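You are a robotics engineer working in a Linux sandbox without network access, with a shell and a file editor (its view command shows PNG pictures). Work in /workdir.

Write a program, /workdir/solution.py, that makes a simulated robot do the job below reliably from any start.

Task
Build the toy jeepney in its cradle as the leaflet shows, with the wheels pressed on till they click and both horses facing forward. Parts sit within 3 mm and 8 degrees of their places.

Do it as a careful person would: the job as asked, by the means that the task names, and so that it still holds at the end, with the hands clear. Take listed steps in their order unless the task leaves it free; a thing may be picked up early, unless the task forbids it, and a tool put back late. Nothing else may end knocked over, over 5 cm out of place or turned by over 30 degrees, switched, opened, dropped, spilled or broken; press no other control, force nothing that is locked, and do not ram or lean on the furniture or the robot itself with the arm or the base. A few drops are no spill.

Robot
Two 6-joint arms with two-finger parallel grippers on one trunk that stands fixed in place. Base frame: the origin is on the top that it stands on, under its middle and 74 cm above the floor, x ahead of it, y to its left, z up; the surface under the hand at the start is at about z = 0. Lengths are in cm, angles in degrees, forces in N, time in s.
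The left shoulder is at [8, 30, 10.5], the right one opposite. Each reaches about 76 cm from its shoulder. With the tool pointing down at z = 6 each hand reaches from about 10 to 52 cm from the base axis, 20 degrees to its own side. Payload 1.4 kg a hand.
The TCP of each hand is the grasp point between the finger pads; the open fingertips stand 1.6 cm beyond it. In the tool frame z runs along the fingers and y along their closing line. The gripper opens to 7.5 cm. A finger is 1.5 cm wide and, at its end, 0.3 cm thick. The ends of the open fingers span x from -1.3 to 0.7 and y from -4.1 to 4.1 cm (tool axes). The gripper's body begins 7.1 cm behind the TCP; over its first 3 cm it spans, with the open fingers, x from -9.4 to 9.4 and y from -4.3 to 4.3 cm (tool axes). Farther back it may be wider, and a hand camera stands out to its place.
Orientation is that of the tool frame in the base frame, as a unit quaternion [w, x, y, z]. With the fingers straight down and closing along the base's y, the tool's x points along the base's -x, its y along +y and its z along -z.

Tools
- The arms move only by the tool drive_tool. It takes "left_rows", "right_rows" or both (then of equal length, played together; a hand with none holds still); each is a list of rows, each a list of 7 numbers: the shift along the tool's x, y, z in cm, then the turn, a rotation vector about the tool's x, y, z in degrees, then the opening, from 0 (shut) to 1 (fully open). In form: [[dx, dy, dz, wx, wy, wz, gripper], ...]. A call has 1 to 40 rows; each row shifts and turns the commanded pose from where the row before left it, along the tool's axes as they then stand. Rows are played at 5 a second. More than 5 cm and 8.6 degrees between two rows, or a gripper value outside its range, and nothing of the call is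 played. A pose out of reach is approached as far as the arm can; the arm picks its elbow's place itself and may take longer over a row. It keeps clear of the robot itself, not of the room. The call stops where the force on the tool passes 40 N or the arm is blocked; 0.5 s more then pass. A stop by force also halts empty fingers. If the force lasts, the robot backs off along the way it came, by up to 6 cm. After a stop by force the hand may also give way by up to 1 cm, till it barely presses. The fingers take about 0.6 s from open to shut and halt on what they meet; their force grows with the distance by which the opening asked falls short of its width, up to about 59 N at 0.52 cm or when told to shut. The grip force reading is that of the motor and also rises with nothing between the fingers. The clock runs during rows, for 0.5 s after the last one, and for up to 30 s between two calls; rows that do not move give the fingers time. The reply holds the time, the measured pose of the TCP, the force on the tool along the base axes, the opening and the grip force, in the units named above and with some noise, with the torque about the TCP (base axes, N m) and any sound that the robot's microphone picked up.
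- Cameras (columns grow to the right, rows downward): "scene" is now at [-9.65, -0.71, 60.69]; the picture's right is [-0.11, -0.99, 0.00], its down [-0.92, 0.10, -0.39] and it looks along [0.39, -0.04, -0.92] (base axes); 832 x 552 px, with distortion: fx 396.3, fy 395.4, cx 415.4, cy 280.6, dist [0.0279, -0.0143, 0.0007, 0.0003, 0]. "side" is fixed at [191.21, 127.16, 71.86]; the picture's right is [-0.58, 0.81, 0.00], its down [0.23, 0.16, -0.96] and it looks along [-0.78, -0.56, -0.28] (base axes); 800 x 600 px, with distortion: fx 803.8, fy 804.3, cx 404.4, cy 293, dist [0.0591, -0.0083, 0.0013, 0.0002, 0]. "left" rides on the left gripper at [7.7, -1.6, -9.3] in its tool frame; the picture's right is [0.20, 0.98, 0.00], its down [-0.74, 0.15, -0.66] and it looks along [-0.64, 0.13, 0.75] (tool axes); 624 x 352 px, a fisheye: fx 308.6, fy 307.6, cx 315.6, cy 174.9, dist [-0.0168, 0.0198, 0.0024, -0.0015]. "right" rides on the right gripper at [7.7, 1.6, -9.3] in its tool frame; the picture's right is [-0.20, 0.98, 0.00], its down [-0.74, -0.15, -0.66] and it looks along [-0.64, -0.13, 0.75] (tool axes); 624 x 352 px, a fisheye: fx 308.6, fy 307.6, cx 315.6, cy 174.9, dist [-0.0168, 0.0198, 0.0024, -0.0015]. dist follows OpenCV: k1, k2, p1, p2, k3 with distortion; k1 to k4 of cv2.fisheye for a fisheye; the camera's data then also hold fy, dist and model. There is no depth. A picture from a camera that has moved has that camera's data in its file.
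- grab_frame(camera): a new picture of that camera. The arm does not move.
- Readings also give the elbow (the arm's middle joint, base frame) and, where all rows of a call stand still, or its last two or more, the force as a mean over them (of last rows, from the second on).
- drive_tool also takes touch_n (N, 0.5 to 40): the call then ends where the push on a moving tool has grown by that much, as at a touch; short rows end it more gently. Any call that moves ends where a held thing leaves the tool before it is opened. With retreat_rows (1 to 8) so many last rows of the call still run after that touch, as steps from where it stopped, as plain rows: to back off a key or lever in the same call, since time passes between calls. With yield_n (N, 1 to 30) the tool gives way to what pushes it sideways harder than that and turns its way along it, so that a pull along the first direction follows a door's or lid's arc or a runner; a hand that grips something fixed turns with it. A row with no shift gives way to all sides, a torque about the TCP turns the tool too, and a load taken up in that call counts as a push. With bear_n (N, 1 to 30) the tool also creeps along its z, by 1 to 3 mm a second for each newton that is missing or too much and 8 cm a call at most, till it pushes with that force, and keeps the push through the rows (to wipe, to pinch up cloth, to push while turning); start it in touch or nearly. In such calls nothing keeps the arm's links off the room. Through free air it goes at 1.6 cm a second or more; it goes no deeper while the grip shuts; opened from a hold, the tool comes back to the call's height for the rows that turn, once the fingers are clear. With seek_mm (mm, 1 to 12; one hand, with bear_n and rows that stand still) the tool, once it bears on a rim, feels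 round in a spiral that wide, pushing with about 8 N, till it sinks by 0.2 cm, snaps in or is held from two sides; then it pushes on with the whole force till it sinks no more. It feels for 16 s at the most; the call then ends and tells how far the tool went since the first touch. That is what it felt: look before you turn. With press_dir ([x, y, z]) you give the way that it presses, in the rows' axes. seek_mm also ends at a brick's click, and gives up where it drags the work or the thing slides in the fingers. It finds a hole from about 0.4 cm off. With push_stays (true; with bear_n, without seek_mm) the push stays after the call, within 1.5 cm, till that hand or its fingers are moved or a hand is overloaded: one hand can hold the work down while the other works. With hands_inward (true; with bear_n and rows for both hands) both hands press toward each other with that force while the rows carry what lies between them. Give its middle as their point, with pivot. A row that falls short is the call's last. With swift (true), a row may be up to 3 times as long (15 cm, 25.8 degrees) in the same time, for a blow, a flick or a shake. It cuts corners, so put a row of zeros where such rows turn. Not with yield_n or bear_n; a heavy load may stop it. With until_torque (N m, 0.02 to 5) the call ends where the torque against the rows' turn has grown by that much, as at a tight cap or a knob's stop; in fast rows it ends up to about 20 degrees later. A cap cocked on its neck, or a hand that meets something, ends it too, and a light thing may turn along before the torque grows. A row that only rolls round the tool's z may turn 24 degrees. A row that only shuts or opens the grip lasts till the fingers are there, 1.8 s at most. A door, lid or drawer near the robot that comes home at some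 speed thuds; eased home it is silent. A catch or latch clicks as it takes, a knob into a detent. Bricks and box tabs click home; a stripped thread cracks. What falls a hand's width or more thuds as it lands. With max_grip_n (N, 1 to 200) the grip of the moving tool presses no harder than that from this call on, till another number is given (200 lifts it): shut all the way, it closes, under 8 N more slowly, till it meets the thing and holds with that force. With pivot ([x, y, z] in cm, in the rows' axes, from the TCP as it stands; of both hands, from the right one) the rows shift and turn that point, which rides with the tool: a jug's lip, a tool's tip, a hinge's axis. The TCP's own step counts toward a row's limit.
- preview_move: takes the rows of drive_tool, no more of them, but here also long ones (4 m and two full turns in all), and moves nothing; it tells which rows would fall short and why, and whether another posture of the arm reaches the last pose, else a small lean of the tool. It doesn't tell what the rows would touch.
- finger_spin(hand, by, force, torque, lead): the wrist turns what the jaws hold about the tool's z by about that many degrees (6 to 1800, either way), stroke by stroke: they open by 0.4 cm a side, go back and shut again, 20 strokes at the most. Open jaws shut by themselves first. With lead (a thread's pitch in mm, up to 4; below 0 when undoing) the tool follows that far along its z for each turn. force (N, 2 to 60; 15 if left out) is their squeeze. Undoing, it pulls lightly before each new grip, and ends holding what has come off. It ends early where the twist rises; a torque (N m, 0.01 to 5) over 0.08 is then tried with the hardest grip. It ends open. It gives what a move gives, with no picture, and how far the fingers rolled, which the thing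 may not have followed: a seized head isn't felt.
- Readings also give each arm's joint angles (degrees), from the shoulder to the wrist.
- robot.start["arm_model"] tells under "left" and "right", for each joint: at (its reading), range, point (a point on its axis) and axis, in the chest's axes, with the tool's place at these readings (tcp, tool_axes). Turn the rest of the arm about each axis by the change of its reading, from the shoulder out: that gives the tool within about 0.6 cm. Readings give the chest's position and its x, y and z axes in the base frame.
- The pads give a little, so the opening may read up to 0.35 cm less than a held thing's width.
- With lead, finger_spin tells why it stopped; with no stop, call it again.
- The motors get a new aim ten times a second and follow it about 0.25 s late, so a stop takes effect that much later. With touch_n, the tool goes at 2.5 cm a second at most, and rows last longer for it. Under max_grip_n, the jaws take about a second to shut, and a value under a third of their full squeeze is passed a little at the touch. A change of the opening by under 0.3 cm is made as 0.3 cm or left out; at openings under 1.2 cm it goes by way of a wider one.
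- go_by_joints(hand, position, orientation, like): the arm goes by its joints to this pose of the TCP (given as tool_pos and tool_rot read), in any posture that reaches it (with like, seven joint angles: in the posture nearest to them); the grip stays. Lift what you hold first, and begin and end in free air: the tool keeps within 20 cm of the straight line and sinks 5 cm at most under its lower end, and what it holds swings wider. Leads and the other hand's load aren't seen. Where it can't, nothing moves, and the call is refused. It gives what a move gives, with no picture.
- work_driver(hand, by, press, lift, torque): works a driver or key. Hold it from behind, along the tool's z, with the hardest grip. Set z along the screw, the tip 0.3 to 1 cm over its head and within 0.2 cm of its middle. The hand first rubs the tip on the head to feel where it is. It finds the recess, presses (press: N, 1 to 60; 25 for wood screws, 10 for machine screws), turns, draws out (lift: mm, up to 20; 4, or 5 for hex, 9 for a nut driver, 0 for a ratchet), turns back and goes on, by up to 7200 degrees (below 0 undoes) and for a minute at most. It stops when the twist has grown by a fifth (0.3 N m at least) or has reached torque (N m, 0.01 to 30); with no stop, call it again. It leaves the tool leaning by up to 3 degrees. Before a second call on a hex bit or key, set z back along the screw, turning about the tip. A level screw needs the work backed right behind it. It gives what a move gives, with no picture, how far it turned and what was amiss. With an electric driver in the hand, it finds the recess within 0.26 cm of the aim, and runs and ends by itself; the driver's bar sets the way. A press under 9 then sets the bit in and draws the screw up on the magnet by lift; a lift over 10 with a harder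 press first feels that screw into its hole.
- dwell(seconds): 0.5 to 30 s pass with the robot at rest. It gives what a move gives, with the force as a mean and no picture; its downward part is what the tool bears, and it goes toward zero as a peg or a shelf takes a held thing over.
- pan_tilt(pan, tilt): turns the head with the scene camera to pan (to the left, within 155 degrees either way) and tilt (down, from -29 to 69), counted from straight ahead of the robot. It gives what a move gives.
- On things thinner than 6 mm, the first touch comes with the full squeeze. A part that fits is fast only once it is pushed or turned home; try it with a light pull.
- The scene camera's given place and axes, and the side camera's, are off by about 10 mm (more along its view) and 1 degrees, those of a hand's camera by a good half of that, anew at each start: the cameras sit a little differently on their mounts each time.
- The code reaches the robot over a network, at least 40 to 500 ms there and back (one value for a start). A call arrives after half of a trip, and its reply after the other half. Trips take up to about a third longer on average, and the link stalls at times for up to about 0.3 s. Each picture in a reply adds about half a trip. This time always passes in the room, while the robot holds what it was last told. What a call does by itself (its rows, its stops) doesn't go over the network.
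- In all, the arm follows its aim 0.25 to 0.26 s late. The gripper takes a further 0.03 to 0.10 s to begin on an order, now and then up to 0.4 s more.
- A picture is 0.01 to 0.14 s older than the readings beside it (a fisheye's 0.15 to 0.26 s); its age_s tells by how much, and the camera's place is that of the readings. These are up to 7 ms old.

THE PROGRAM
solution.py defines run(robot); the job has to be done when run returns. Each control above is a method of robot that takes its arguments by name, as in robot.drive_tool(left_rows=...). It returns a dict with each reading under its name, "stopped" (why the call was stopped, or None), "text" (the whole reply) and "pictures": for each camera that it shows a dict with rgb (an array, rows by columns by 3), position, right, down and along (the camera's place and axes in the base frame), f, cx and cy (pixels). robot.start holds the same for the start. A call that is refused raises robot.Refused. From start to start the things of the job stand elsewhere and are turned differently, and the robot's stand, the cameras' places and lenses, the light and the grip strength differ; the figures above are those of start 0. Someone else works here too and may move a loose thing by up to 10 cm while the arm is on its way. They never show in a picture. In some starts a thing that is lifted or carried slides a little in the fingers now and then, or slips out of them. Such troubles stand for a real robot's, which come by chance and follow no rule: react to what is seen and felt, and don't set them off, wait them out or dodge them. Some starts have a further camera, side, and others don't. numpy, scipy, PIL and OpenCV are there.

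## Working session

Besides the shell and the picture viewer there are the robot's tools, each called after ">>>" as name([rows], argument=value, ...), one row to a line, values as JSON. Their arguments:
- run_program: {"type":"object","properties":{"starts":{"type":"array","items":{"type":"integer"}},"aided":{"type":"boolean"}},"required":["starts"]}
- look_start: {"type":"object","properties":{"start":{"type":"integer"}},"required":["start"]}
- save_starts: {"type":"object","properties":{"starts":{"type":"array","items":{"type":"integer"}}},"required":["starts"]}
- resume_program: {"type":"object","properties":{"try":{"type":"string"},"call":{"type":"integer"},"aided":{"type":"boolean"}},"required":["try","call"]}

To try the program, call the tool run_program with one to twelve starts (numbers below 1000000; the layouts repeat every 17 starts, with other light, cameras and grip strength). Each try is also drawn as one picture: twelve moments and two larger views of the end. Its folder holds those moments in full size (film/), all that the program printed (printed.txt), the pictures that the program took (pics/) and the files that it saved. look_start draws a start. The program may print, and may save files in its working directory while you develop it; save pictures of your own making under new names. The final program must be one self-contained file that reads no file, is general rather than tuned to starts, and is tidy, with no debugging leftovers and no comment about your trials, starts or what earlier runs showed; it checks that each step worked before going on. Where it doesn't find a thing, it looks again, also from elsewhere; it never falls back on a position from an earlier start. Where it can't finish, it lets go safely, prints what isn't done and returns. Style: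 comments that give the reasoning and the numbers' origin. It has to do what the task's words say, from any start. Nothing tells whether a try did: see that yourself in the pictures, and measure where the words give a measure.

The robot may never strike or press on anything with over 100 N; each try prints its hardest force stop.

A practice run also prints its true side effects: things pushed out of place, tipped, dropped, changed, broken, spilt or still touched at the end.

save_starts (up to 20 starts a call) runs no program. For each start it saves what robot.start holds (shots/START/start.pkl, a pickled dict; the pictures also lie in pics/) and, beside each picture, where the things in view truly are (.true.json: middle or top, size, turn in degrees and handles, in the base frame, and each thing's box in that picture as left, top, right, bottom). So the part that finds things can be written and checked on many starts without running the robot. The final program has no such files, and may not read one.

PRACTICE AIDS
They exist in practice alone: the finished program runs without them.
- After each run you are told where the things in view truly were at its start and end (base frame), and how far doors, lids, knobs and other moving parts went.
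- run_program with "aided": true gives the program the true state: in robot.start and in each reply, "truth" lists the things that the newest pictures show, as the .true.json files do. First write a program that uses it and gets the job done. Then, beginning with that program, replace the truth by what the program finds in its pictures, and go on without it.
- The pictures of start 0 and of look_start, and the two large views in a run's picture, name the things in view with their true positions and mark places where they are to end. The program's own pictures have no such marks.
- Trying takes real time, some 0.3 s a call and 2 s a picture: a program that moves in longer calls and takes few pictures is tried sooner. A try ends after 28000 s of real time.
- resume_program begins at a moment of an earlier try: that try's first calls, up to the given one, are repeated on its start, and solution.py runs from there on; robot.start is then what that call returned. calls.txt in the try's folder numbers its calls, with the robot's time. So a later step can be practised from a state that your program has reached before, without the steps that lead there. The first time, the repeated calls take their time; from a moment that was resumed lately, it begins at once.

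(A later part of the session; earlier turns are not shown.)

```bash
cd /workdir; cat src/f_world.py src/k_scout.py
```

```text
# ----------------------------------------------------------------------------------------------
# The world: which things there are, finding them in pictures, and following them.
# ----------------------------------------------------------------------------------------------
Shot = collections.namedtuple("Shot", "hand q width view")

KEY_COLOUR = {"leaflet": PAPER, "chassis": BLACK, "left board": WOOD, "right board": WOOD, "roof": BLUE,
              "bonnet": RED, "bench": GREEN, "sign": CREAM, "wheel": BLACK, "panel": YELLOW, "windscreen": RED,
              "horse": CHROME}
LOOK_ALIKE_TURNED = ("bench", "sign", "panel", "windscreen")     # by half a turn about z
ON_TABLE = spread((2, 2, 0.03), (0.2, 0.2, 12))
MODEL_ERROR = np.diag(spread(0.015, 0.1) ** 2)      # what no number of pictures averages out
SIZE_ERROR = 0.04       # cm; blur swells or shrinks an outline, which passes for a change of distance
NUDGED = [spread((0.25, 0.25, 0.1), (1, 1, 2)), spread((1, 1, 0.3), (3, 3, 10))]
SLID = [spread((0.3, 0.02, 0.3), (0.5, 6, 0.5)), spread((0.8, 0.05, 0.8), (2, 20, 2))]
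GOOD_SCORE = 0.35
# Plain shapes fit on scraps of other things, so they have to fit better to count as found.
SCORE_TO_FIND = collections.defaultdict(lambda: 0.42, sign=0.62, bench=0.5, leaflet=0.55)


def quaternion_pose(reading, name):
    return pose(Rotation.from_quat(np.roll(reading[name + "_tool_rot"], -1)).as_matrix(), reading[name + "_tool_pos"])


class World:
    def __init__(self, start):
        self.belief, self.things, self.hands, self.fenced_off = Belief(), [], {}, []
        for name in ("left", "right"):
            hand = self.hands[name] = Hand(self.belief, start["arm_model"][name])
            picture = start["pictures"][name]
            axes = Rotation.from_matrix(np.c_[picture["right"], picture["down"], picture["along"]]).as_matrix()
            hand.name, hand.tints = name, []
            View(picture, hand.tints)
            hand.camera = Thing(self.belief, "camera")
            hand.camera.put(hand, inv(quaternion_pose(start, name)) @ pose(axes, picture["position"]), spread(0.5, 0.6))
        self.fixtures = [(POLE, np.eye(4))] + [(FOOT, shift(hand.links.foot)) for hand in self.hands.values()]

    def add(self, kind):
        self.things.append(Thing(self.belief, kind))
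        return self.things[-1]

    def bodies(self, without=()):
        return self.fixtures + [(t.shape, t.pose) for t in self.things if t.known and t not in without]

    def obstacles(self, without=()):
        """A thing that is lost may well be about where it was, so that place is shunned too."""
        things = [t for t in self.things if t.placed and not any(link in without for link in t.chain)]
        return self.fixtures + self.fenced_off + [(t.shape, t.pose) for t in things]

    @contextlib.contextmanager
    def fence(self, bodies):
        """For a while, these count as obstacles too."""
        self.fenced_off = bodies
        try:
            yield
        finally:
            self.fenced_off = []

    def on_table(self, places, margin):
        """The table surely spans the outline round all that stands on it."""
        corners = np.vstack([apply(T, shape.skin) for shape, T in self.bodies()])
        outline = cv2.convexHull(corners[corners[:, 2] < 1.5, :2].astype(np.float32))
        return np.array([cv2.pointPolygonTest(outline, (float(x), float(y)), True) > margin for x, y, _ in places])

    def scene(self, hand, without=()):
        """All that the hand's camera may see, in its frame."""
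        to_camera, mount = inv(hand.camera.pose), inv(hand.camera.local)
        own = [(SLIDES, mount)] + [(hand.shape, mount)] * (hand not in without)
        return own + [(shape, to_camera @ T) for shape, T in self.bodies(without)]

    def match(self, shot, thing, more_doubt=0):
        shot.hand.stand_at(shot.q, shot.width)
        T, rows = self.belief.between(shot.hand.camera, thing)
        cov = self.belief.doubt(rows) + MODEL_ERROR + more_doubt
        sight = (thing.shape.centre - inv(T)[:3, 3]) * SIZE_ERROR / thing.shape.radius
        cov[:3, :3] += np.outer(sight, sight)
        scene = [(thing.shape, T)] + self.scene(shot.hand, [thing])
        match = Match(shot.view, scene, cov)
        match.rows, match.cov, match.scene = rows, cov, scene
        return match

    def track(self, shot, thing, match=None):
        """Corrects the belief by this picture. True if the thing is where it should be, False if
        it is not, None if the picture can't tell."""
        match = match or self.match(shot, thing)
        found = bool(match.score > GOOD_SCORE and match.surprise < 6)
        trace("track", self, shot, thing, match, found)
        if found:
            self.belief.learn(match.rows, match.cov, match.step, match.info)
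            return True
        # A board that has been moved still covers most of its old place; its long edges decide.
        if thing in self.hands.values() or not match.length:
            return None
        gone = match.length > 250 if thing.kind.endswith("board") else presence(shot.view, match.scene) < 0.5
        return False if gone else None

    def follow(self, shot, thing):
        """Tracks a thing that may have been nudged, or may have slid in the fingers. It takes a good
        view to make out that the chassis has moved in its cradle."""
        match = self.match(shot, thing)
        if match.length > 250 * (thing.kind == "chassis") and (match.score < 0.55 or match.surprise > 4):
            sigmas = SLID if isinstance(thing.holder, Hand) else NUDGED
            if thing.kind.endswith("board"):        # it stays level
                sigmas = [sigma * (1, 1, 0, 0, 0, 1) for sigma in sigmas]
            score, k = max((self.match(shot, thing, thing.noise(sigma)).score, k) for k, sigma in enumerate(sigmas))
            if score > max(0.45, match.score + (0.12 if match.surprise < 4 else -0.02)):
                thing.loosen(sigmas[k])
                match = None
        return self.track(shot, thing, match)

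    def clearness(self, shot, thing):
        """The length (px) of the thing's edges that the picture should show."""
        shot.hand.stand_at(shot.q, shot.width)
        scene = [(thing.shape, inv(shot.hand.camera.pose) @ thing.pose)] + self.scene(shot.hand, [thing])
        return Edges(shot.view, scene, 3, most=60).length

    def track_in(self, shots, thing):
        """Tracks a thing through the clearest of these pictures."""
        for shot in sorted(shots, key=lambda shot: -self.clearness(shot, thing))[:4]:
            self.track(shot, thing)

    def read_sign(self, shot, sign):
        """Whether the sign's word can be read; if it stands on its head, the belief is set right."""
        shot.hand.stand_at(shot.q, shot.width)
        upright, inverted = lettering(shot.view, inv(shot.hand.camera.pose) @ sign.pose)
        legible = max(upright, inverted) > 0.62 and abs(upright - inverted) > 0.1
        trace("read", upright, inverted)
        if legible and inverted > upright:
            sign.turn(pose(rot([np.pi, 0, 0]), 2 * sign.shape.centre))
        return legible

    def blobs(self, shot, thing):
        """Patches of the thing's colour that nothing known accounts for: (merit, place on the table)."""
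        hand, view, stride = shot.hand, shot.view, 2
        hand.stand_at(shot.q, shot.width)
        camera, classes = hand.camera.pose, view.classes[0][::stride, ::stride]
        colour = KEY_COLOUR[thing.kind]
        mask = classes[..., TABLE] < 100 if colour == CHROME else classes[..., colour] > 150
        if colour in (YELLOW, CREAM):
            mask &= classes[..., colour] > classes[..., WOOD]
        pixels = np.c_[columns, rows] * stride
        rays = view.rays(pixels)
        down = -(rays @ camera[2, :3])
        distance = (camera[2, 3] - thing.shape.centre[2]) / np.maximum(down, 1e-3)
        places = apply(camera, rays * distance[:, None])
        keep = np.flatnonzero(view.shows(pixels) & (np.linalg.norm(places[:, :2] - (25, 20), axis=1) < 85))
        expected = cast(self.scene(hand, [thing]), rays[keep])[2]
        taken = keep[(expected != TABLE) & ((expected != WOOD) | (colour in (WOOD, CHROME)))]
        known = np.zeros(mask.shape, np.uint8)      # with a rim, since known things are a little off
        known[rows[taken], columns[taken]] = 1
        keep = keep[cv2.dilate(known, np.ones((3, 3)))[rows[keep], columns[keep]] == 0]
        mask = np.zeros(mask.shape, np.uint8)
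        mask[rows[keep], columns[keep]] = 1
        labels = cv2.connectedComponents(cv2.dilate(mask, np.ones((3, 3))))[1][rows[keep], columns[keep]]
        sides = np.sort(thing.shape.hi.max(0) - thing.shape.lo.min(0))
        for label in np.flatnonzero(np.bincount(labels) > 5):
            i = keep[labels == label]
            share = (distance[i] ** 2).sum() * (stride / view.focal[0]) ** 2 / (sides[1] * sides[2])
            if 0.08 < share < 2.5:
                yield np.sqrt(len(i)) * min(share, 0.8, 0.8 / share), np.median(places[i, :2], axis=0)

    def fit_at(self, shot, thing, shape, place, rests):
        """The best match for a thing that lies near `place` in one of these ways, turned anyhow."""
        shot.hand.stand_at(shot.q, shot.width)
        others, rng, tries = self.scene(shot.hand, [thing]), np.random.default_rng(0), []
        (camera, by_camera), loose = shot.hand.camera.locate(), max(0.8, shape.radius / 5)
        for rest in rests:
            half_turn = thing.kind in LOOK_ALIKE_TURNED and rest[2, 2] > 0.9
            for yaw in np.arange(0, 180 if half_turn else 360, 30) * DEG:
                T = flat(*place, yaw) @ rest
                own = adjoint(pose(T[:3, :3].T))
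                cov = own @ np.diag(spread((loose, loose, 0.1), (1, 1, 12)) ** 2) @ own.T
                cov += self.belief.doubt(adjoint(inv(T) @ camera) @ by_camera)
                step, merit, _ = rough_step(shot.view, [(shape, inv(camera) @ T)] + others, cov, rng)
                tries.append((merit, inv(camera) @ T @ twist(step), cov, rest))
        matches = []
        for _, T, cov, rest in sorted(tries, key=lambda t: -t[0])[:4]:
            match = Match(shot.view, [(shape, T)] + others, cov / 3)
            T = camera @ match.pose @ inv(rest)
            eye, middle = camera[:3, 3], camera[:3] @ match.pose @ [*shape.centre, 1]
            middle = eye + (middle - eye) * (eye[2] - apply(rest, shape.centre)[2]) / (eye[2] - middle[2])
            match.shot, match.lying = shot, flat(*middle[:2], yaw_of(T)) @ rest
            matches.append(match)
        return max(matches, key=lambda match: match.evidence)

    def find(self, thing, shots, rests, shape=None, where=None):
        """Searches the pictures for a thing that lies on the table, at places that `where` allows.
        Gives the score of the find, or 0."""
        thing.lost = True
        blobs = [(merit, k, place) for k, shot in enumerate(shots) for merit, place in self.blobs(shot, thing)
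                 if where is None or where(place)]
        matches = []
        for _, k, place in sorted(blobs, key=lambda blob: -blob[0])[:8]:
            matches.append(self.fit_at(shots[k], thing, shape or thing.shape, place, rests))
            trace("fit", self, shots[k], thing, matches[-1], place)
            if sum(match.score > 0.5 for match in matches) > 1:
                break
        matches = [match for match in matches if match.score > SCORE_TO_FIND[thing.kind] and match.evidence > 1]
        best = max(matches, key=lambda match: match.evidence, default=None)
        if best is None:
            return 0
        thing.put(None, best.lying, ON_TABLE)
        best.shot.hand.stand_at(best.shot.q, best.shot.width)
        T, rows = self.belief.between(best.shot.hand.camera, thing)
        cov, info = self.belief.doubt(rows) + MODEL_ERROR, best.info / 4
        step = np.linalg.solve(np.linalg.inv(cov) + info, info @ untwist(inv(T) @ best.pose))
        self.belief.learn(rows, cov, step, info)
        return best.score


# ----------------------------------------------------------------------------------------------
# Looking for things.
# ----------------------------------------------------------------------------------------------
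FOLDED = np.array([-20, 88, 79, 0]) * DEG       # shoulder to swing, with the hand high and near its foot
IN_SLOT = spread((0.08, 0.08, 0.02), (1, 1, 2))


class Scout:
    """The arms, all the things, and the ways of finding out where these are."""

    def __init__(self, robot):
        self.world = World(robot.start)
        self.arms = {hand: Arm(robot, self.world, hand) for hand in self.world.hands.values()}
        self.left, self.right = self.arms.values()
        self.chassis = self.world.add("chassis")
        self.boards = {side: self.world.add(name + " board") for side, name in ((1, "left"), (-1, "right"))}
        self.leaflet = self.world.add("leaflet")
        self.missing = {self.leaflet}       # not worth another search until they are needed
        self.loose = [self.world.add(kind) for kind in ("roof", "bonnet", "bench", "bench", "sign")]
        self.roof, self.bonnet, *self.benches, self.sign = self.loose
        # The sign's slot in the right board is empty.
        self.stock = {side: [] for side in SIDES}
        for side, board in self.boards.items():
            for kind, T, _ in board_slots(side)[:5 if side > 0 else 4]:
                self.stock[side].append(self.world.add(kind))
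                self.stock[side][-1].put(board, T, IN_SLOT)

    def survey(self):
        """The left camera sweeps the table from high up, and all things are sought in its pictures.
        The fingers show in them too, open and nearly shut, which tells how the camera sits."""
        world, shots = self.world, []
        for arm in (self.right, self.left):
            with contextlib.suppress(Setback):
                arm.travel(np.r_[arm.q[0], FOLDED, arm.q[5]])
        for slew in (78, 56, 34, 12, -10, -32, -54, -72):
            with contextlib.suppress(Setback):
                self.left.travel(np.array([slew, -18, 84, 80, 10, 95]) * DEG, OPEN if slew > 20 else 1.2)
            shots.append(self.left.shoot())
        for k in (2, 3, 1, 4):
            world.track(shots[k], self.left.hand)
        things = (self.chassis, *self.boards.values(), self.leaflet, *self.loose)
        sure = {thing: self.find_in(shots, thing) > 0.5 for thing in things}
        sure[self.sign] &= any(world.read_sign(shot, self.sign) for shot in shots if self.sign.known)
        for arm in self.arms.values():
            arm.to_present()
            arm.hand.parking = self.parking(arm)
        for thing in things:
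            if not sure[thing] and thing not in self.missing:
                with contextlib.suppress(Setback):
                    self.search(thing, () if thing.known else shots)
        if self.chassis.known and not self.leaflet.known:
            with contextlib.suppress(Setback):
                self.find_in([self.view(apply(self.chassis.pose, (15, 0, 10)))], self.leaflet)

    def parking(self, arm):
        """A folded posture, to which the arm can swing freely, that points away from all the work.
        If there is room, the upper arm stands upright, lest its elbow be in the other arm's way."""
        q = np.array([np.r_[slew, FOLDED, 0] for slew in np.arange(-135, 136, 15) * DEG])
        work = np.array([thing.pose[:3, 3] for thing in self.world.things if thing.known] +
                        [other.links.foot for other in self.arms if other is not arm.hand])
        away = cKDTree(work).query(arm.hand.links.forward(q)[0][:, :3, 3] * (1, 1, 0))[0]
        space = Space(self.world, arm.hand, OPEN)
        clear, now = space.clearance(q), np.abs(q[:, 0] - arm.q[0]).argmin()
        tightest = np.array([clear[min(k, now):max(k, now) + 1].min() for k in range(len(q))])
        folded = q[np.argmax(np.minimum(away, 35) + 10 * tightest - np.abs(q[:, 0]))]
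        upright = folded + np.array([0, 22, -14, 0, 0, 0]) * DEG
        return upright if space.clearance(upright)[0] > 3.5 else folded

    def use(self, hand):
        """Gives the arm of that hand, with the other one out of its way."""
        for other in self.arms.values():
            if other.hand is not hand and np.abs(other.q - other.hand.parking).max() > 0.1:
                other.travel(other.hand.parking)
        return self.arms[hand]

    def find_in(self, shots, thing, near=None):
        """Seeks a thing afresh in these pictures, anywhere or near a place. Gives the score."""
        side = next((side for side, board in self.boards.items() if board is thing), 0)

        def where(place):
            if self.chassis.known:      # the boards flank it, and the leaflet stands behind it
                x, y, _ = apply(inv(self.chassis.pose), [*place, 0])
                if side * y < 0 or (thing is self.leaflet and np.hypot(x - 30, y) > 25):
                    return False
            return near is None or np.linalg.norm(place - near[:2]) < 16
        # A board is sought together with its wheels and panel, which tell its ends apart.
        carried = [solid for part in self.world.things if part.holder is thing and part.kind in ("wheel", "panel")
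                   for solid in moved(part.shape.solids, part.local)]
        rests = [resting(thing.kind, turn) for turn in [(0, 0, 0), *TUMBLED.get(thing.kind, ())]]
        score = self.world.find(thing, shots, rests, Shape(thing.shape.solids + carried), where)
        if score and thing is self.leaflet and self.chassis.known and (inv(self.chassis.pose) @ thing.pose)[0, 0] < 0.9:
            thing.local, score = None, 0        # it has to face the jeepney
        if score and thing in self.loose and self.may_lean(thing):
            thing.loosen(spread((0.3, 0.3, 0.5), (8, 8, 2)))
        if score:
            self.world.track_in(shots, thing)
        for arm in self.arms.values():
            arm.to_present()
        return score

    def may_lean(self, thing):
        """A thing that seems to touch another may lie on it."""
        skin = apply(thing.pose, thing.shape.skin)
        return gaps(skin, np.zeros(len(skin)), self.world.bodies([thing])).min() < 0.5

    def vantage(self, place, without=(), eyes=(), facing=None):
        """An arm and a posture with a clear view of the place, from elsewhere than these `eyes`,
        and if possible of a face with the normal `facing`."""
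        options, bodies = [], self.world.bodies(without)
        aim = np.array([0, -np.sin(12 * DEG), np.cos(12 * DEG)])      # the fingers fill the lower half
        for hand, arm in self.arms.items():
            slew = np.arctan2(*(place - hand.links.foot)[1::-1])
            q = np.array([(slew, 0, np.pi / 2, (90 - lean) * DEG, 0, roll * DEG)
                          for lean in (-25, -5, 15, 35, 55) for roll in (-100, -60, -25, 0, 25, 60, 100)])
            cameras = np.tile(hand.links.forward(q)[0] @ hand.camera.local, (4, 1, 1))
            distance, sight = np.repeat([20, 25, 32, 42], len(q)), cameras[:, :3, :3] @ aim
            cameras[:, :3, 3] = place - distance[:, None] * sight
            q, room = hand.postures(cameras @ inv(hand.camera.local))
            clear = Space(self.world, hand, OPEN, other_parked=True).clearance(q)
            hidden = cast([(shape, shift(-place) @ T) for shape, T in bodies], -sight)[0] < distance
            cost = distance / 8 + 5 * (1 + sight[:, 2]) + 0.4 * np.abs(q - arm.q).sum(1) + 20 * hidden
            cost += sum(6 * ramp(sight @ unit(place - eye), 0.8, 1) for eye in eyes)
            cost += 2 * (arm is self.right) + 10 * (arm.load is not None)
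            cost += 0 if facing is None else 10 * ramp(np.abs(sight @ facing), 0.65, 0.3)
            options += [(cost[k], len(options) + k, arm, q[k]) for k in np.flatnonzero((room > 0.05) & (clear > 2.5))]
        if not options:
            raise Setback("no view of the place")
        return min(options, key=lambda option: option[0])[2:]

    def view(self, place, without=(), eyes=(), facing=None):
        arm, q = self.vantage(place, without, eyes, facing)
        self.use(arm.hand).travel(q, None if arm.load else OPEN)
        return arm.shoot()

    def study(self, shot, *things):
        """Follows the things and what holds them; tells for each whether it is where it should be.
        The fingers and the jeepney so far serve as landmarks, the clearest first, as a scrap of an edge
        may be taken for its neighbour. Loose things close by are checked too: they may have been moved."""
        world, found = self.world, {}
        if shot.width > 0.3:        # shut fingers hide each other's edges
            world.track(shot, shot.hand)
        asked = [link for thing in things for link in thing.chain if link.known]
        distance = {thing: np.linalg.norm(thing.pose[:3, 3] - shot.hand.camera.pose[:3, 3])
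                    for thing in world.things if thing.known and thing not in asked}
        marks = [thing for thing in distance if self.chassis in thing.chain[:-1] and thing.kind != "horse" and distance[thing] < 28]
        for thing in sorted(marks + [self.chassis] * self.chassis.known, key=lambda thing: -world.clearness(shot, thing)):
            found[thing] = world.follow(shot, thing) if thing is self.chassis else world.track(shot, thing)
        for thing in asked:
            if thing not in found:
                found[thing] = world.follow(shot, thing)
        for thing in distance:
            if thing.holder is None and thing not in (self.leaflet, self.chassis) and distance[thing] < 35:
                thing.lost = world.follow(shot, thing) is False and distance[thing] < 28
        trace("look", self, shot, things, found)
        return found

    def look(self, arm, *things):
        return self.study(arm.shoot(), *things)

    def shown(self, shot, places):
        """Which of the places a picture shows, from near enough to find a small part there."""
        shot.hand.stand_at(shot.q, shot.width)
        seen, scene = apply(inv(shot.hand.camera.pose), places), self.world.scene(shot.hand)
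        self.arms[shot.hand].to_present()
        distance = np.linalg.norm(seen, axis=1)
        return shot.view.shows(shot.view.project(seen), 25) & (distance < 55) & (cast(scene, unit(seen))[0] > distance - 2)

    def keep_above(self, thing):
        """A lost thing may be anywhere within 10 cm. The arms rise above all that room; it is given."""
        top = 7.5 if thing in self.boards.values() else 4.5
        fence = [(Shape([rod((0, 0), thing.shape.radius + 10, 2, 0, top, ANY)]), shift(thing.pose[:3, 3] * (1, 1, 0)))]
        for hand, arm in self.arms.items():
            space = Space(self.world, hand, OPEN)
            q = np.array([arm.q, *space.exits(arm.q)])
            centres, radii = arm_balls(hand, q, OPEN)
            free = np.array([gaps(balls, radii, fence).min() > 1 for balls in centres])
            if not free[0] and (free & (space.clearance(q) > 1)).any():
                arm.travel(q[np.argmax(free & (space.clearance(q) > 1))])
        return fence

    def search(self, thing, shots=()):
        """Seeks a thing that is lost, or not sure; `shots` have been searched for it in vain."""
        thing.lost = True
        with self.world.fence(self.keep_above(thing) if thing.placed else []):
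            if not any(self.spotted(shot, thing) for shot in self.sweep(thing, shots)):
                self.missing.add(thing)

    def sweep(self, thing, shots):
        """Pictures of where the thing was, from two sides, then of what none has shown, nearest first."""
        grid = np.array([(x, y, 1.5) for x in range(-25, 71, 6) for y in range(-45, 96, 6)])
        places = grid[self.world.on_table(grid, -12)]
        start = apply(thing.pose, thing.shape.centre) if thing.placed else places.mean(0)
        places = places[np.argsort(np.linalg.norm(places - start, axis=1))]
        unseen, eyes = np.ones(len(places), bool), []
        for shot in shots:
            unseen &= ~self.shown(shot, places)
        for k in range(16):
            place = start if k < 2 and thing.placed else places[unseen.argmax()]
            unseen &= np.linalg.norm(places - place, axis=1) > 1
            try:
                shot = self.view(place, eyes=eyes[-1:])
            except Setback:
                continue
            eyes.append(shot.hand.camera.pose[:3, 3])
            unseen &= ~self.shown(shot, places)
            unseen |= not unseen.any()
            yield shot

    def spotted(self, shot, thing):
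        """Whether the picture shows a lost thing: in its slot after all, or else somewhere else."""
        self.study(shot, *thing.chain[-2:-1])
        if thing.holder is not None:
            thing.lost = False
            if thing.known and self.world.follow(shot, thing):
                return True
        return bool(self.find_in([shot], thing)) and self.confirm(thing, shot)

    def confirm(self, thing, shot):
        """A find counts if it was seen well and whole, or else if a look from elsewhere bears it out.
        A sign has to be read: other yellow things look like it, and it may be upside down."""
        middle, eyes, is_sign = apply(thing.pose, thing.shape.centre), [shot.hand.camera.pose[:3, 3]], thing is self.sign
        corners = apply(inv(shot.hand.camera.pose) @ thing.pose, thing.shape.skin)
        whole = shot.view.shows(shot.view.project(corners), 10).all() and np.linalg.norm(middle - eyes[0]) < 30
        well_seen = whole and self.world.match(shot, thing).score > 0.62
        if well_seen and not self.may_lean(thing) and (not is_sign or self.world.read_sign(shot, thing)):
            return True
        second = self.view(middle, [thing], eyes, thing.pose[:3, 0] if is_sign else None)
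        enough = 0.45 if thing in self.boards.values() else 0.7     # a board's edges are faint
        as_expected = self.study(second, thing)[thing] and self.world.match(second, thing).score > enough
        if as_expected or self.find_in([second], thing, middle):
            well_seen &= bool(self.world.track(shot, thing))
            if is_sign and not any(self.world.read_sign(picture, thing) for picture in (second, shot)):
                thing.lost = not (well_seen and thing.pose[2, 2] > 0.8)
        for arm in self.arms.values():
            arm.to_present()
        return thing.known
```

```bash
cd /workdir; cat src/c_vision.py src/m_seat.py
```

```text
# ----------------------------------------------------------------------------------------------
# Pictures. A thing's pose is found by laying the edges of its shape on those in a hand camera's
# picture. A "scene" is a list of (shape, pose in the camera's frame), the thing sought first.
# ----------------------------------------------------------------------------------------------
QUARTER_TURN = np.array([[0.0, 1], [-1, 0]])
IMAGE_CIRCLE = 325      # px; the fisheye's picture is black outside this radius
TABLE_TINT = np.array([0.895, 1, 0.905])     # the pale green of the table, with no colour cast


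def ramp(x, zero, one):
    return np.clip((x - zero) / (one - zero), 0, 1)


def colour_classes(image):
    """How well each pixel suits each colour class, for a picture with the table at 200."""
    hue, sat, val = cv2.split(cv2.cvtColor(cv2.GaussianBlur(image, (0, 0), 0.6) + 4, cv2.COLOR_RGB2HSV))

    def near(centre, inner, outer):
        return ramp(np.abs((hue - centre + 180) % 360 - 180), outer, inner)
    dark = ramp(val, 135, 85) * ramp(sat * val, 32, 18)
    classes = {TABLE: near(120, 45, 70) * ramp(sat, 0.5, 0.35) * ramp(val, 45, 90),
               BLACK: dark, FINGER: dark, LIGHT: 1 - dark, ANY: np.full_like(val, 0.5),
               CHROME: 0.25 + 0.45 * ramp(val, 60, 130) * ramp(sat, 0.5, 0.25),
               WOOD: near(34, 7, 16) * ramp(sat, 0.22, 0.38) * ramp(val, 25, 50) * ramp(sat, 0.95, 0.75),
               RED: near(2, 12, 22) * ramp(sat, 0.25, 0.45) * ramp(val, 25, 50),
               YELLOW: near(44, 9, 16) * ramp(sat, 0.3, 0.55) * ramp(val, 35, 70),
               BLUE: near(222, 20, 35) * ramp(sat, 0.15, 0.35) * ramp(val, 15, 35),
               GREEN: near(140, 20, 35) * ramp(sat, 0.3, 0.48) * ramp(val, 15, 35),
               PAPER: near(30, 45, 70) * ramp(sat, 0.36, 0.26) * ramp(val, 85, 120)}
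    # The sign is yellow, but its face pales under the lamps. Blurred edges of wood give such stripes too.
    pale = near(49, 7, 14) * ramp(sat, 0.1, 0.16) * ramp(val, 150, 200)
    classes[CREAM] = np.maximum(classes[YELLOW], cv2.morphologyEx(pale, cv2.MORPH_OPEN, np.ones((3, 3))))
    return (255 * np.stack([classes[c] for c in sorted(classes)], -1)).astype(np.uint8)


class Lens:
    def __init__(self, picture):
        self.size = np.array(picture["rgb"].shape[1::-1])
        self.focal, self.centre = np.array([picture["f"], picture["fy"]]), np.array([picture["cx"], picture["cy"]])
        self.stretch = np.r_[np.asarray(picture["dist"])[::-1], 1]

    def project(self, P):
        r = np.hypot(P[..., 0], P[..., 1]) + 1e-9
        angle = np.arctan2(r, P[..., 2])
        return (angle * np.polyval(self.stretch, angle ** 2) / r)[..., None] * P[..., :2] * self.focal + self.centre

    def rays(self, pixels):
        u = (pixels - self.centre) / self.focal
        angle = r = np.linalg.norm(u, axis=-1) + 1e-9
        for _ in range(3):
            angle = r / np.polyval(self.stretch, angle ** 2)
        return np.concatenate([u * (np.sin(angle) / r)[..., None], np.cos(angle)[..., None]], -1)

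    def shows(self, pixels, margin=5):
        return ((pixels > margin) & (pixels < self.size - 1 - margin)).all(-1) & \
               (np.linalg.norm(pixels - self.centre, axis=-1) < IMAGE_CIRCLE + 5 - margin)

    def flow(self, T, P):
        """How the pixels of a body's points P move with a small step of its pose T."""
        seen = apply(T, P)
        shifts = np.stack([self.project(seen + 1e-3 * axis) - self.project(seen) for axis in T[:3, :3].T], -1) * 1e3
        return np.concatenate([shifts, np.cross(P[:, None], shifts)], -1)


class View(Lens):
    """A picture whose colour cast and exposure have been set right by the table. A camera keeps its
    cast, so `tints` gathers the table's colour in all its pictures."""

    def __init__(self, picture, tints):
        super().__init__(picture)
        spots = cv2.GaussianBlur(picture["rgb"], (0, 0), 2)[::4, ::4].reshape(-1, 3) + 1.0
        pixels = np.stack(np.meshgrid(*(np.arange(0, n, 4) for n in self.size)), -1).reshape(-1, 2)
        rays = self.rays(pixels) @ np.array([picture["right"], picture["down"], picture["along"]])
        x, y, _ = (picture["position"] + rays * picture["position"][2] / np.maximum(-rays[:, 2:], 1e-3)).T
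        # Right in front of the robot, what is pale and lit is table or paper; the table is greener.
        pale = spots[(abs(x - 25) < 20) & (abs(y) < 45) & (spots.min(1) > 0.7 * spots.max(1)) & (abs(spots[:, 1] - 170) < 80)]
        if len(pale) > 1000:
            lit = (pale / pale[:, 1:2])[pale[:, 1] >= np.percentile(pale[:, 1], 40)]
            tints.append(np.median(lit[lit.sum(1) <= np.median(lit.sum(1))], axis=0))
        balance = TABLE_TINT / np.median(tints or [TABLE_TINT], axis=0)
        red, green, blue = (spots * balance).T
        table = green[(green > 1.03 * np.maximum(red, blue)) & (green < 1.3 * red) & (green > 70)]
        gain = np.clip(200 / np.percentile(table, 80), 0.75, 1.35) if len(table) > 100 else 1
        self.image = (picture["rgb"] * gain * balance).astype(np.float32)
        self.classes = {0: colour_classes(self.image)}

    def suits(self, pixels, colours, blur=0):
        if blur not in self.classes:
            self.classes[blur] = cv2.blur(self.classes[0], (2 * blur + 1, 2 * blur + 1))
        x, y = np.moveaxis(np.clip(pixels + 0.5, 0, self.size - 1).astype(int), -1, 0)
        return self.classes[blur][y, x, colours] / np.float32(255)

    def colours(self, pixels):
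        return cv2.remap(self.image, pixels.astype(np.float32), None, cv2.INTER_LINEAR,
                         borderMode=cv2.BORDER_REPLICATE)


def cast(scene, rays):
    """For each ray: distance, index in the scene, colour class and normal of what it meets."""
    n = len(rays)
    depth, who, colour, normal = np.full(n, 1e3), np.full(n, -1), np.full(n, TABLE), np.zeros((n, 3))
    for index, (shape, T) in enumerate(scene):
        centre = apply(T, shape.centre)
        along = rays @ centre
        i = np.flatnonzero((centre @ centre - along ** 2 < shape.radius ** 2) & (along > -shape.radius))
        if len(i):
            d, face = shape.cast(inv(T)[:3, 3], rays[i] @ T[:3, :3])
            nearer = d < depth[i]
            i, face = i[nearer], face[nearer]
            depth[i], who[i], colour[i] = d[nearer], index, shape.colour[face]
            normal[i] = shape.normal[face] @ T[:3, :3].T
    return depth, who, colour, normal


class Edges:
    """Points on the edges of a scene's first thing that should show, about `gap` pixels apart."""

    def __init__(self, lens, scene, gap, most=400):
        shape, T = scene[0]
        facing = shape.normal @ inv(T)[:3, 3] > shape.offset
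        one, other = facing[shape.face1], facing[shape.face2]
        shown = np.where(shape.smooth, one != other, one | other)
        A, B = apply(T, shape.a[shown]), apply(T, shape.b[shown])
        ends = np.r_[0, np.cumsum(np.linalg.norm(unit(A) - unit(B), axis=1) * lens.focal[0])]
        gap = max(gap, ends[-1] / (3 * most))
        marks = np.arange(gap / 2, ends[-1], gap)
        k = np.searchsorted(ends, marks) - 1
        P = A[k] + (B - A)[k] * ((marks - ends[k]) / np.diff(ends)[k])[:, None]
        pixels = lens.project(P)
        normal = unit(lens.project(P + 0.01 * unit(B - A)[k]) - pixels) @ QUARTER_TURN
        keep = lens.shows(pixels) & (P[:, 2] > 1)
        P, pixels, normal = P[keep], pixels[keep], normal[keep]

        # Rays just either side tell whether an edge is hidden, and which colours meet at it.
        def beside(offset):
            hits = cast(scene, lens.rays(np.vstack([pixels - offset * normal, pixels + offset * normal])))
            return (h.reshape(2, len(pixels), *h.shape[1:]) for h in hits)
        depth, who, colour, face = beside(0.7)
        distance = np.linalg.norm(P, axis=1)
        slack = 0.2 + distance / 200
        own = (who == 0) & (np.abs(depth - distance) < slack)
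        step = (colour[0] != colour[1]) | ((face[0] * face[1]).sum(1) < 0.8) | (np.ptp(depth, axis=0) > 2 * slack)
        keep = own.any(0) & (depth.min(0) > distance - slack) & step
        self.points, pixels, normal, colour = apply(inv(T), P[keep]), pixels[keep], normal[keep], colour[:, keep]

        # Creases may not show at all, thin stripes blur and chrome takes any colour: they count less.
        _, _, farther, _ = beside(2.5)
        self.plain = colour[0] != colour[1]
        broad = (farther == colour).all(0) & ~np.isin(colour, (CHROME, ANY)).any(0)
        self.trust = np.where(self.plain, np.where(broad, 1, 0.35), 0.12)
        self.length = self.trust.sum() * gap
        colour[(colour == TABLE) & (colour[::-1] == FINGER)] = LIGHT    # the room may be behind a finger
        self.pixels, self.normal, self.colour = pixels, normal, colour
        self.flow = lens.flow(T, self.points)
        self.across = np.einsum("na,nak->nk", self.normal, self.flow)

    def doubt(self, cov):
        """How far (px) the edges may be off for this covariance of the pose."""
        return np.sqrt(np.einsum("nak,kl,nal->", self.flow, cov, self.flow) / len(self.flow))

    def find(self, view, reach):
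        """For each point, the offset (px) and quality (0..1) of the best edge within `reach`."""
        offsets = np.arange(-reach - 1.5, reach + 1.6, 0.5)
        line = self.pixels[:, None] + offsets[:, None] * self.normal[:, None]
        profile = sum(view.colours(line + side * (self.normal @ QUARTER_TURN)[:, None]) for side in (-1.5, 0, 1.5)) / 3
        change = profile[:, 4:] - profile[:, :-4] + profile[:, 3:-1] - profile[:, 1:-3]
        strength = np.linalg.norm(change, axis=2) / 1.5
        before, here, after = strength[:, :-2], strength[:, 1:-1], strength[:, 2:]
        offsets, line = offsets[3:-3], line[:, 3:-3]
        peak = offsets + 0.25 * (before - after) / np.minimum(before - 2 * here + after, -1e-6)
        quality = ((here >= before) & (here > after)) / (1 + ((10 + 0.06 * profile[:, 3:-3].mean(2)) / (here + 1e-6)) ** 2)

        # The right colours have to lie on the right sides, and black is darker than all else.
        (aa, ab), (ba, bb) = [[view.suits(line + side * self.normal[:, None], colour[:, None])
                               for side in (-2, 2)] for colour in self.colour]
        quality *= (0.1 + np.sqrt(aa * bb)) * np.where(aa - ab + bb - ba < -0.1, 0.1, 1)
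        dark = np.isin(self.colour, (BLACK, FINGER)).astype(int)
        quality *= np.where((dark[0] - dark[1])[:, None] * change[:, 1:-1].sum(2) < 0, 0.1, 1)
        best = np.arange(len(line)), (quality * np.exp(-(offsets / reach) ** 2)).argmax(1)
        return np.clip(peak[best], -reach, reach), quality[best]


def presence(view, scene):
    """The share of the first thing's pixels that look more like it than like what is behind it.
    This needs no sharp edges. It is a half if too little shows to tell, or only chrome."""
    shape, T = scene[0]
    P = apply(T, shape.centre + (shape.hi.max(0) - shape.centre) * np.random.default_rng(0).uniform(-0.9, 0.9, (400, 3)))
    P = P[view.shows(view.project(P)) & (P[:, 2] > 1)]
    (_, who, own, _), behind = cast(scene, unit(P)), cast(scene[1:], unit(P))[2]
    use = (who == 0) & (own != behind) & ~np.isin(own, (CHROME, ANY))
    if use.sum() < 60:
        return 0.5
    pixels = view.project(P[use])
    return np.mean(view.suits(pixels, own[use]) > np.maximum(view.suits(pixels, behind[use]) - 0.1, 0.3))


def lettering(view, T):
    """How well the face of a sign at T shows its word upright, and how well upside down.
    The word is 4.4 by 0.65 cm and is compared at 20 px a cm."""
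    ink = cv2.putText(np.zeros((60, 400), np.uint8), "PALENGKE", (8, 52), cv2.FONT_HERSHEY_SIMPLEX, 2, 255, 8)
    x, y, w, h = cv2.boundingRect(ink)
    word = np.pad(cv2.resize(ink[y:y + h, x:x + w], (88, 13), interpolation=cv2.INTER_AREA), 3)
    word, face = cv2.GaussianBlur(word.astype(np.float32), (0, 0), 1.2), np.sign(inv(T)[0, 3])
    grid = np.stack(np.meshgrid(face * np.arange(-52, 53), np.arange(40, 11, -1)), -1) / 20
    dark = -view.colours(view.project(apply(T, np.insert(grid, 0, 0.33 * face, axis=2))))[..., 1]
    return [cv2.matchTemplate(np.rot90(dark, k).copy(), word, cv2.TM_CCOEFF_NORMED).max() for k in (0, 2)]


def rough_step(view, scene, cov, rng):
    """Searches within `cov` for the step that best brings the colours to their sides of the edges.
    Gives the step, its merit (0..1) and the width (px) of the edges that were used."""
    edges = Edges(view, scene, 3, most=130)
    use = edges.plain
    if use.sum() < 6:
        return np.zeros(6), 0, 0
    pixels, normal, flow, (inner, outer) = edges.pixels[use], edges.normal[use], edges.flow[use], edges.colour[:, use]
    blur = int(np.clip(min(edges.doubt(cov) / 3, pixels.std(0).mean() / 5), 1, 5))
    mean, spread, stiffness = np.zeros(6), 2 * cov, np.linalg.inv(cov)
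    for count in (400, 150, 150, 150, 150):
        steps = np.vstack([mean, mean + rng.standard_normal((count, 6)) @ np.linalg.cholesky(spread).T])
        moved = pixels + (steps @ flow.reshape(-1, 6).T).reshape(len(steps), -1, 2)
        merit = (view.suits(moved - (blur + 0.5) * normal, inner, blur) *
                 view.suits(moved + (blur + 0.5) * normal, outer, blur)) @ edges.trust[use] / edges.trust[use].sum()
        best = steps[np.argsort(0.001 * ((steps @ stiffness) * steps).sum(1) - merit)[:20]]
        mean, spread = best.mean(0), 0.8 * np.cov(best.T) + 0.2 * spread
    return best[0], merit.max(), blur


class Match:
    """The pose of a scene's first thing, which is expected there within the covariance `cov`."""
    LEAST = 10          # edge points needed to say anything
    EDGE_ERROR = 0.6    # px; neighbouring points share their errors, so at most 40 count in full

    def __init__(self, view, scene, cov):
        (shape, start), others = scene[0], scene[1:]
        self.pose, self.score, self.length = start, 0, 0
        edges = Edges(view, scene, 3)
        if len(edges.pixels) < self.LEAST:
            return
        doubt, rng, scale = edges.doubt(cov), np.random.default_rng(0), 1
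        if edges.length < 15 + 4 * doubt:       # a scrap of a thing fits in too many places
            return
        while doubt * scale > 2.5:
            step, _, blur = rough_step(view, [(shape, self.pose)] + others, cov * scale ** 2, rng)
            self.pose, scale = self.pose @ twist(step), min(scale / 3, 1.5 * blur / doubt)

        # Rounded edges and errors of the shapes come to about 0.5 mm, which is a pixel at 14 cm.
        stiffness = np.linalg.inv(cov)
        coarse = np.clip(14 / np.median(np.linalg.norm(apply(start, edges.points), axis=1)), 1, 2)
        for reach in coarse * np.array((5, 3.5, 2.5) if doubt > 1.2 else (3.5, 2.5)):
            if self.pose is not start:
                edges = Edges(view, [(shape, self.pose)] + others, 3)
            if len(edges.pixels) < self.LEAST:
                return
            offset, quality = edges.find(view, reach)
            weight = quality * np.sqrt(edges.trust)
            weight *= min(1, 40 / (weight.sum() + 1e-9)) / (coarse * self.EDGE_ERROR) ** 2
            so_far, step = untwist(inv(start) @ self.pose), np.zeros(6)
            for _ in range(5):
                robust = weight / (1 + (3 * (offset - edges.across @ step) / reach) ** 2) ** 2
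                self.info = (edges.across.T * robust) @ edges.across
                step = np.linalg.solve(self.info + stiffness, edges.across.T @ (robust * offset) - stiffness @ so_far)
            self.pose = self.pose @ twist(step)
        fits = quality * np.exp(-((offset - edges.across @ step) / coarse) ** 2 / 2)
        self.step = untwist(inv(start) @ self.pose)
        self.surprise = np.sqrt(self.step @ stiffness @ self.step)      # in standard deviations
        self.score = np.average(fits, weights=edges.trust)
        self.length = edges.length

    @property
    def evidence(self):
        """Edges that are laid anywhere on a busy picture score up to about 0.25."""
        return (self.score - 0.25) * np.sqrt(self.length)


# ----------------------------------------------------------------------------------------------
# Bringing a held part into its seat. The play there is 1.5 mm, and friction leaves the arm about
# as far from where it is sent. So the part pecks at the seat, and each miss improves the next aim.
# ----------------------------------------------------------------------------------------------
def likeliest_hole(misses, sight, across, play):
    """The offset to try next, given those at which the part has met the rim; `across` projects onto
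    the ways in which it can miss. Pictures err by 1 mm, and by 1.5 mm more along the line of sight."""
    errors = np.random.default_rng(0).standard_t(4, (250, 4))
    spots = (0.1 * errors[:, :3] + 0.15 * errors[:, 3:] * sight) @ across
    spots = np.vstack([sign * spots[np.linalg.norm(spots, axis=1) < 0.5] for sign in SIDES])
    chance = np.prod(1 - 0.9 * ramp(cdist(spots, misses @ across), 1.3 * play, 0.7 * play), axis=1)
    return spots[(ramp(cdist(spots, spots), 1.6 * play, 0.4 * play) @ chance).argmax()]


# How high the rim or the pegs stand over a seat, if not the 0.72 cm of most slots.
SEAT_DEPTH = {"roof": 0.55, "sign": 0.6, "bench": 0.82, "bonnet": 0.82}


class Seating:
    def __init__(self, arm, seat):
        self.arm, self.seat, self.part, self.way = arm, seat, arm.load, unit(way_out_of(seat))
        self.on_axle = abs(self.way @ UP) < 0.5
        self.depth, self.play = (1.05, 0.19) if self.on_axle else (SEAT_DEPTH.get(self.part.kind, 0.72), 0.15)
        self.above = max(self.depth + 0.35, 1.1)
        self.aside, self.misses, self.lead, self.hovers = np.zeros(3), [], None, False
        # The camera sees a panel edge-on and can't tell well where its ends are. So it goes in toe
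        # first, slides up to the slot's end and then lowers its heel, as one does by hand.
        on_chassis = seat.holder is not None and seat.holder.kind == "chassis"
        self.toe_first = on_chassis and self.part.kind == "panel"
        self.toe = toe = np.array([7.46 * np.sign(self.part.local[0, 0]) * self.toe_first, 0, 0])
        self.heel_up = shift(toe - 0.5 * unit(toe)) @ pose(rot(3 * DEG * np.cross(UP, unit(toe)))) @ shift(-toe)
        # Such a panel can't miss lengthwise, and nor can the roof.
        lengthwise = seat_pose(seat)[:3, 0] * (on_chassis and self.part.kind in ("panel", "roof"))
        self.across = np.eye(3) - np.outer(self.way, self.way) - np.outer(lengthwise, lengthwise)

    def aim(self, gap, stance=None):
        """The tool's pose with the part `gap` cm short of its seat."""
        stance = self.heel_up if stance is None else stance
        return shift(gap * self.way + self.aside) @ seat_pose(self.seat) @ stance @ inv(self.part.local)

    def offset(self, q):
        """From the seat to the part, with the arm in this posture."""
        return apply(self.arm.hand.pose_at(q) @ self.part.local, self.toe) - apply(seat_pose(self.seat), self.toe)

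    @property
    def short(self):
        return self.offset(self.arm.q) @ self.way

    def lower(self, to, stance=None):
        """Goes down in short steps, so as not to press hard on a rim; False if held up."""
        arm = self.arm
        for _ in range(6):
            before, step = self.short, min(self.short - to, 0.33)
            if step < 0.12 or self.way @ arm.force > 12:
                break
            arm.glide(self.aim(before - step, stance), 0.2)
            trace("seated", self, arm, self.seat)
            if before - self.short < step / 3:
                break
        return self.short < to + 0.27

    def lifted(self):
        """Commands that draw the part straight out and bring it over the present aim."""
        out = shift((self.above - self.short) * self.way) @ self.arm.hand.pose
        return [self.arm.command_for(T, self.lead) for T in (out, self.aim(self.above))]

    def hover(self):
        """Brings the part to rest over the present aim, and notes the arm's lead in free air."""
        self.arm.settle(self.aim(self.above - 0.05), 0.11)
        self.lead, self.hovers = self.arm.lead, True
        trace("hover", self, self.arm, self.seat)

    def peck(self):
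        """One try; True if the part has gone home. Half of the arm's error at the rim is taken to
        come back the next time: the rest is chance."""
        arm, rise, self.hovers = self.arm, [self.arm.command] if self.hovers else self.lifted(), False
        arm.play(rise + between_poses(rise[-1], arm.command_for(self.aim(self.depth - 0.45), self.lead), 0.17, 1))
        trace("peck", self, arm, self.seat)
        met, error, way = arm.q, arm.lead - self.lead, self.way @ arm.reading[:3, :3]
        seems_in = not self.on_axle and self.short < self.depth - 0.1
        if self.press() if self.on_axle else seems_in and self.go_home():
            return True
        self.misses.append(met)
        self.lead += 0.5 * (error - np.r_[way * (error[:3] @ way), 0, 0, 0])
        sight = unit(seat_pose(self.seat)[:3, 3] - arm.hand.camera.pose[:3, 3])
        self.aside = likeliest_hole(np.array([self.offset(q) for q in self.misses]), sight, self.across, self.play)
        if seems_in:        # where the tool was held up, the robot may have taken back its command
            arm.play(self.lifted())
            self.hover()
        return False

    def go_home(self):
        """Lowers the part to the bottom; False if it is held up, or has slid off the rim."""
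        arm = self.arm
        if self.toe_first:
            if not self.lower(0.2):
                return False
            slide = arm.line_to(shift(seat_pose(self.seat)[:3, :3] @ unit(self.toe) * 0.8) @ arm.hand.pose, 0.25)
            arm.play(slide + arm.line_to(self.aim(0.25, shift(0.3 * unit(self.toe))), 0.2, slide[-1]))
            trace("seated", self, arm, self.seat)
        if not self.lower(-0.05, np.eye(4)):
            return False
        astray = self.part.pose[:3, 3] - seat_pose(self.seat)[:3, 3] - self.aside
        if np.linalg.norm(astray @ self.across) > 0.5:
            return False
        if not self.toe_first:
            self.centre(self.aim(self.short + 0.1))
            trace("seated", self, arm, self.seat)
        return True

    def centre(self, T):
        """On its way down, friction leads the arm up to 2 mm aside. That is made up before letting go:
        nothing stops the roof lengthwise, and the play of parts that sit on other parts adds up."""
        middle = apply(self.part.local, self.part.shape.centre)
        for _ in range(5 if self.part.kind == "roof" else 2):
            if np.linalg.norm((apply(T, middle) - apply(self.arm.hand.pose, middle))[:2]) > 0.07:
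                self.arm.glide(T, 0.2)

    def press(self):
        """Pushes a wheel along its axle, harder and harder, until it is heard to click. Grip and cradle
        give 0.3 mm a newton or more; a wheel that stays shorter than that has missed the axle's tip,
        and a harder push would only tilt the chassis."""
        arm, unloaded, clicks = self.arm, self.arm.reading, self.arm.clicks
        for newtons, within in ((10, 0.25), (16, 0.15), (22, 0), (28, -0.15), (34, 0)):
            stopped = arm.lean(newtons, -self.way, unloaded)
            trace("press", newtons, self.short, untwist(inv(unloaded) @ arm.reading) / spread(1, 1))
            if stopped or arm.clicks > clicks or not -1.2 < self.short < within:
                break
        arm.relax()
        return arm.clicks > clicks
```

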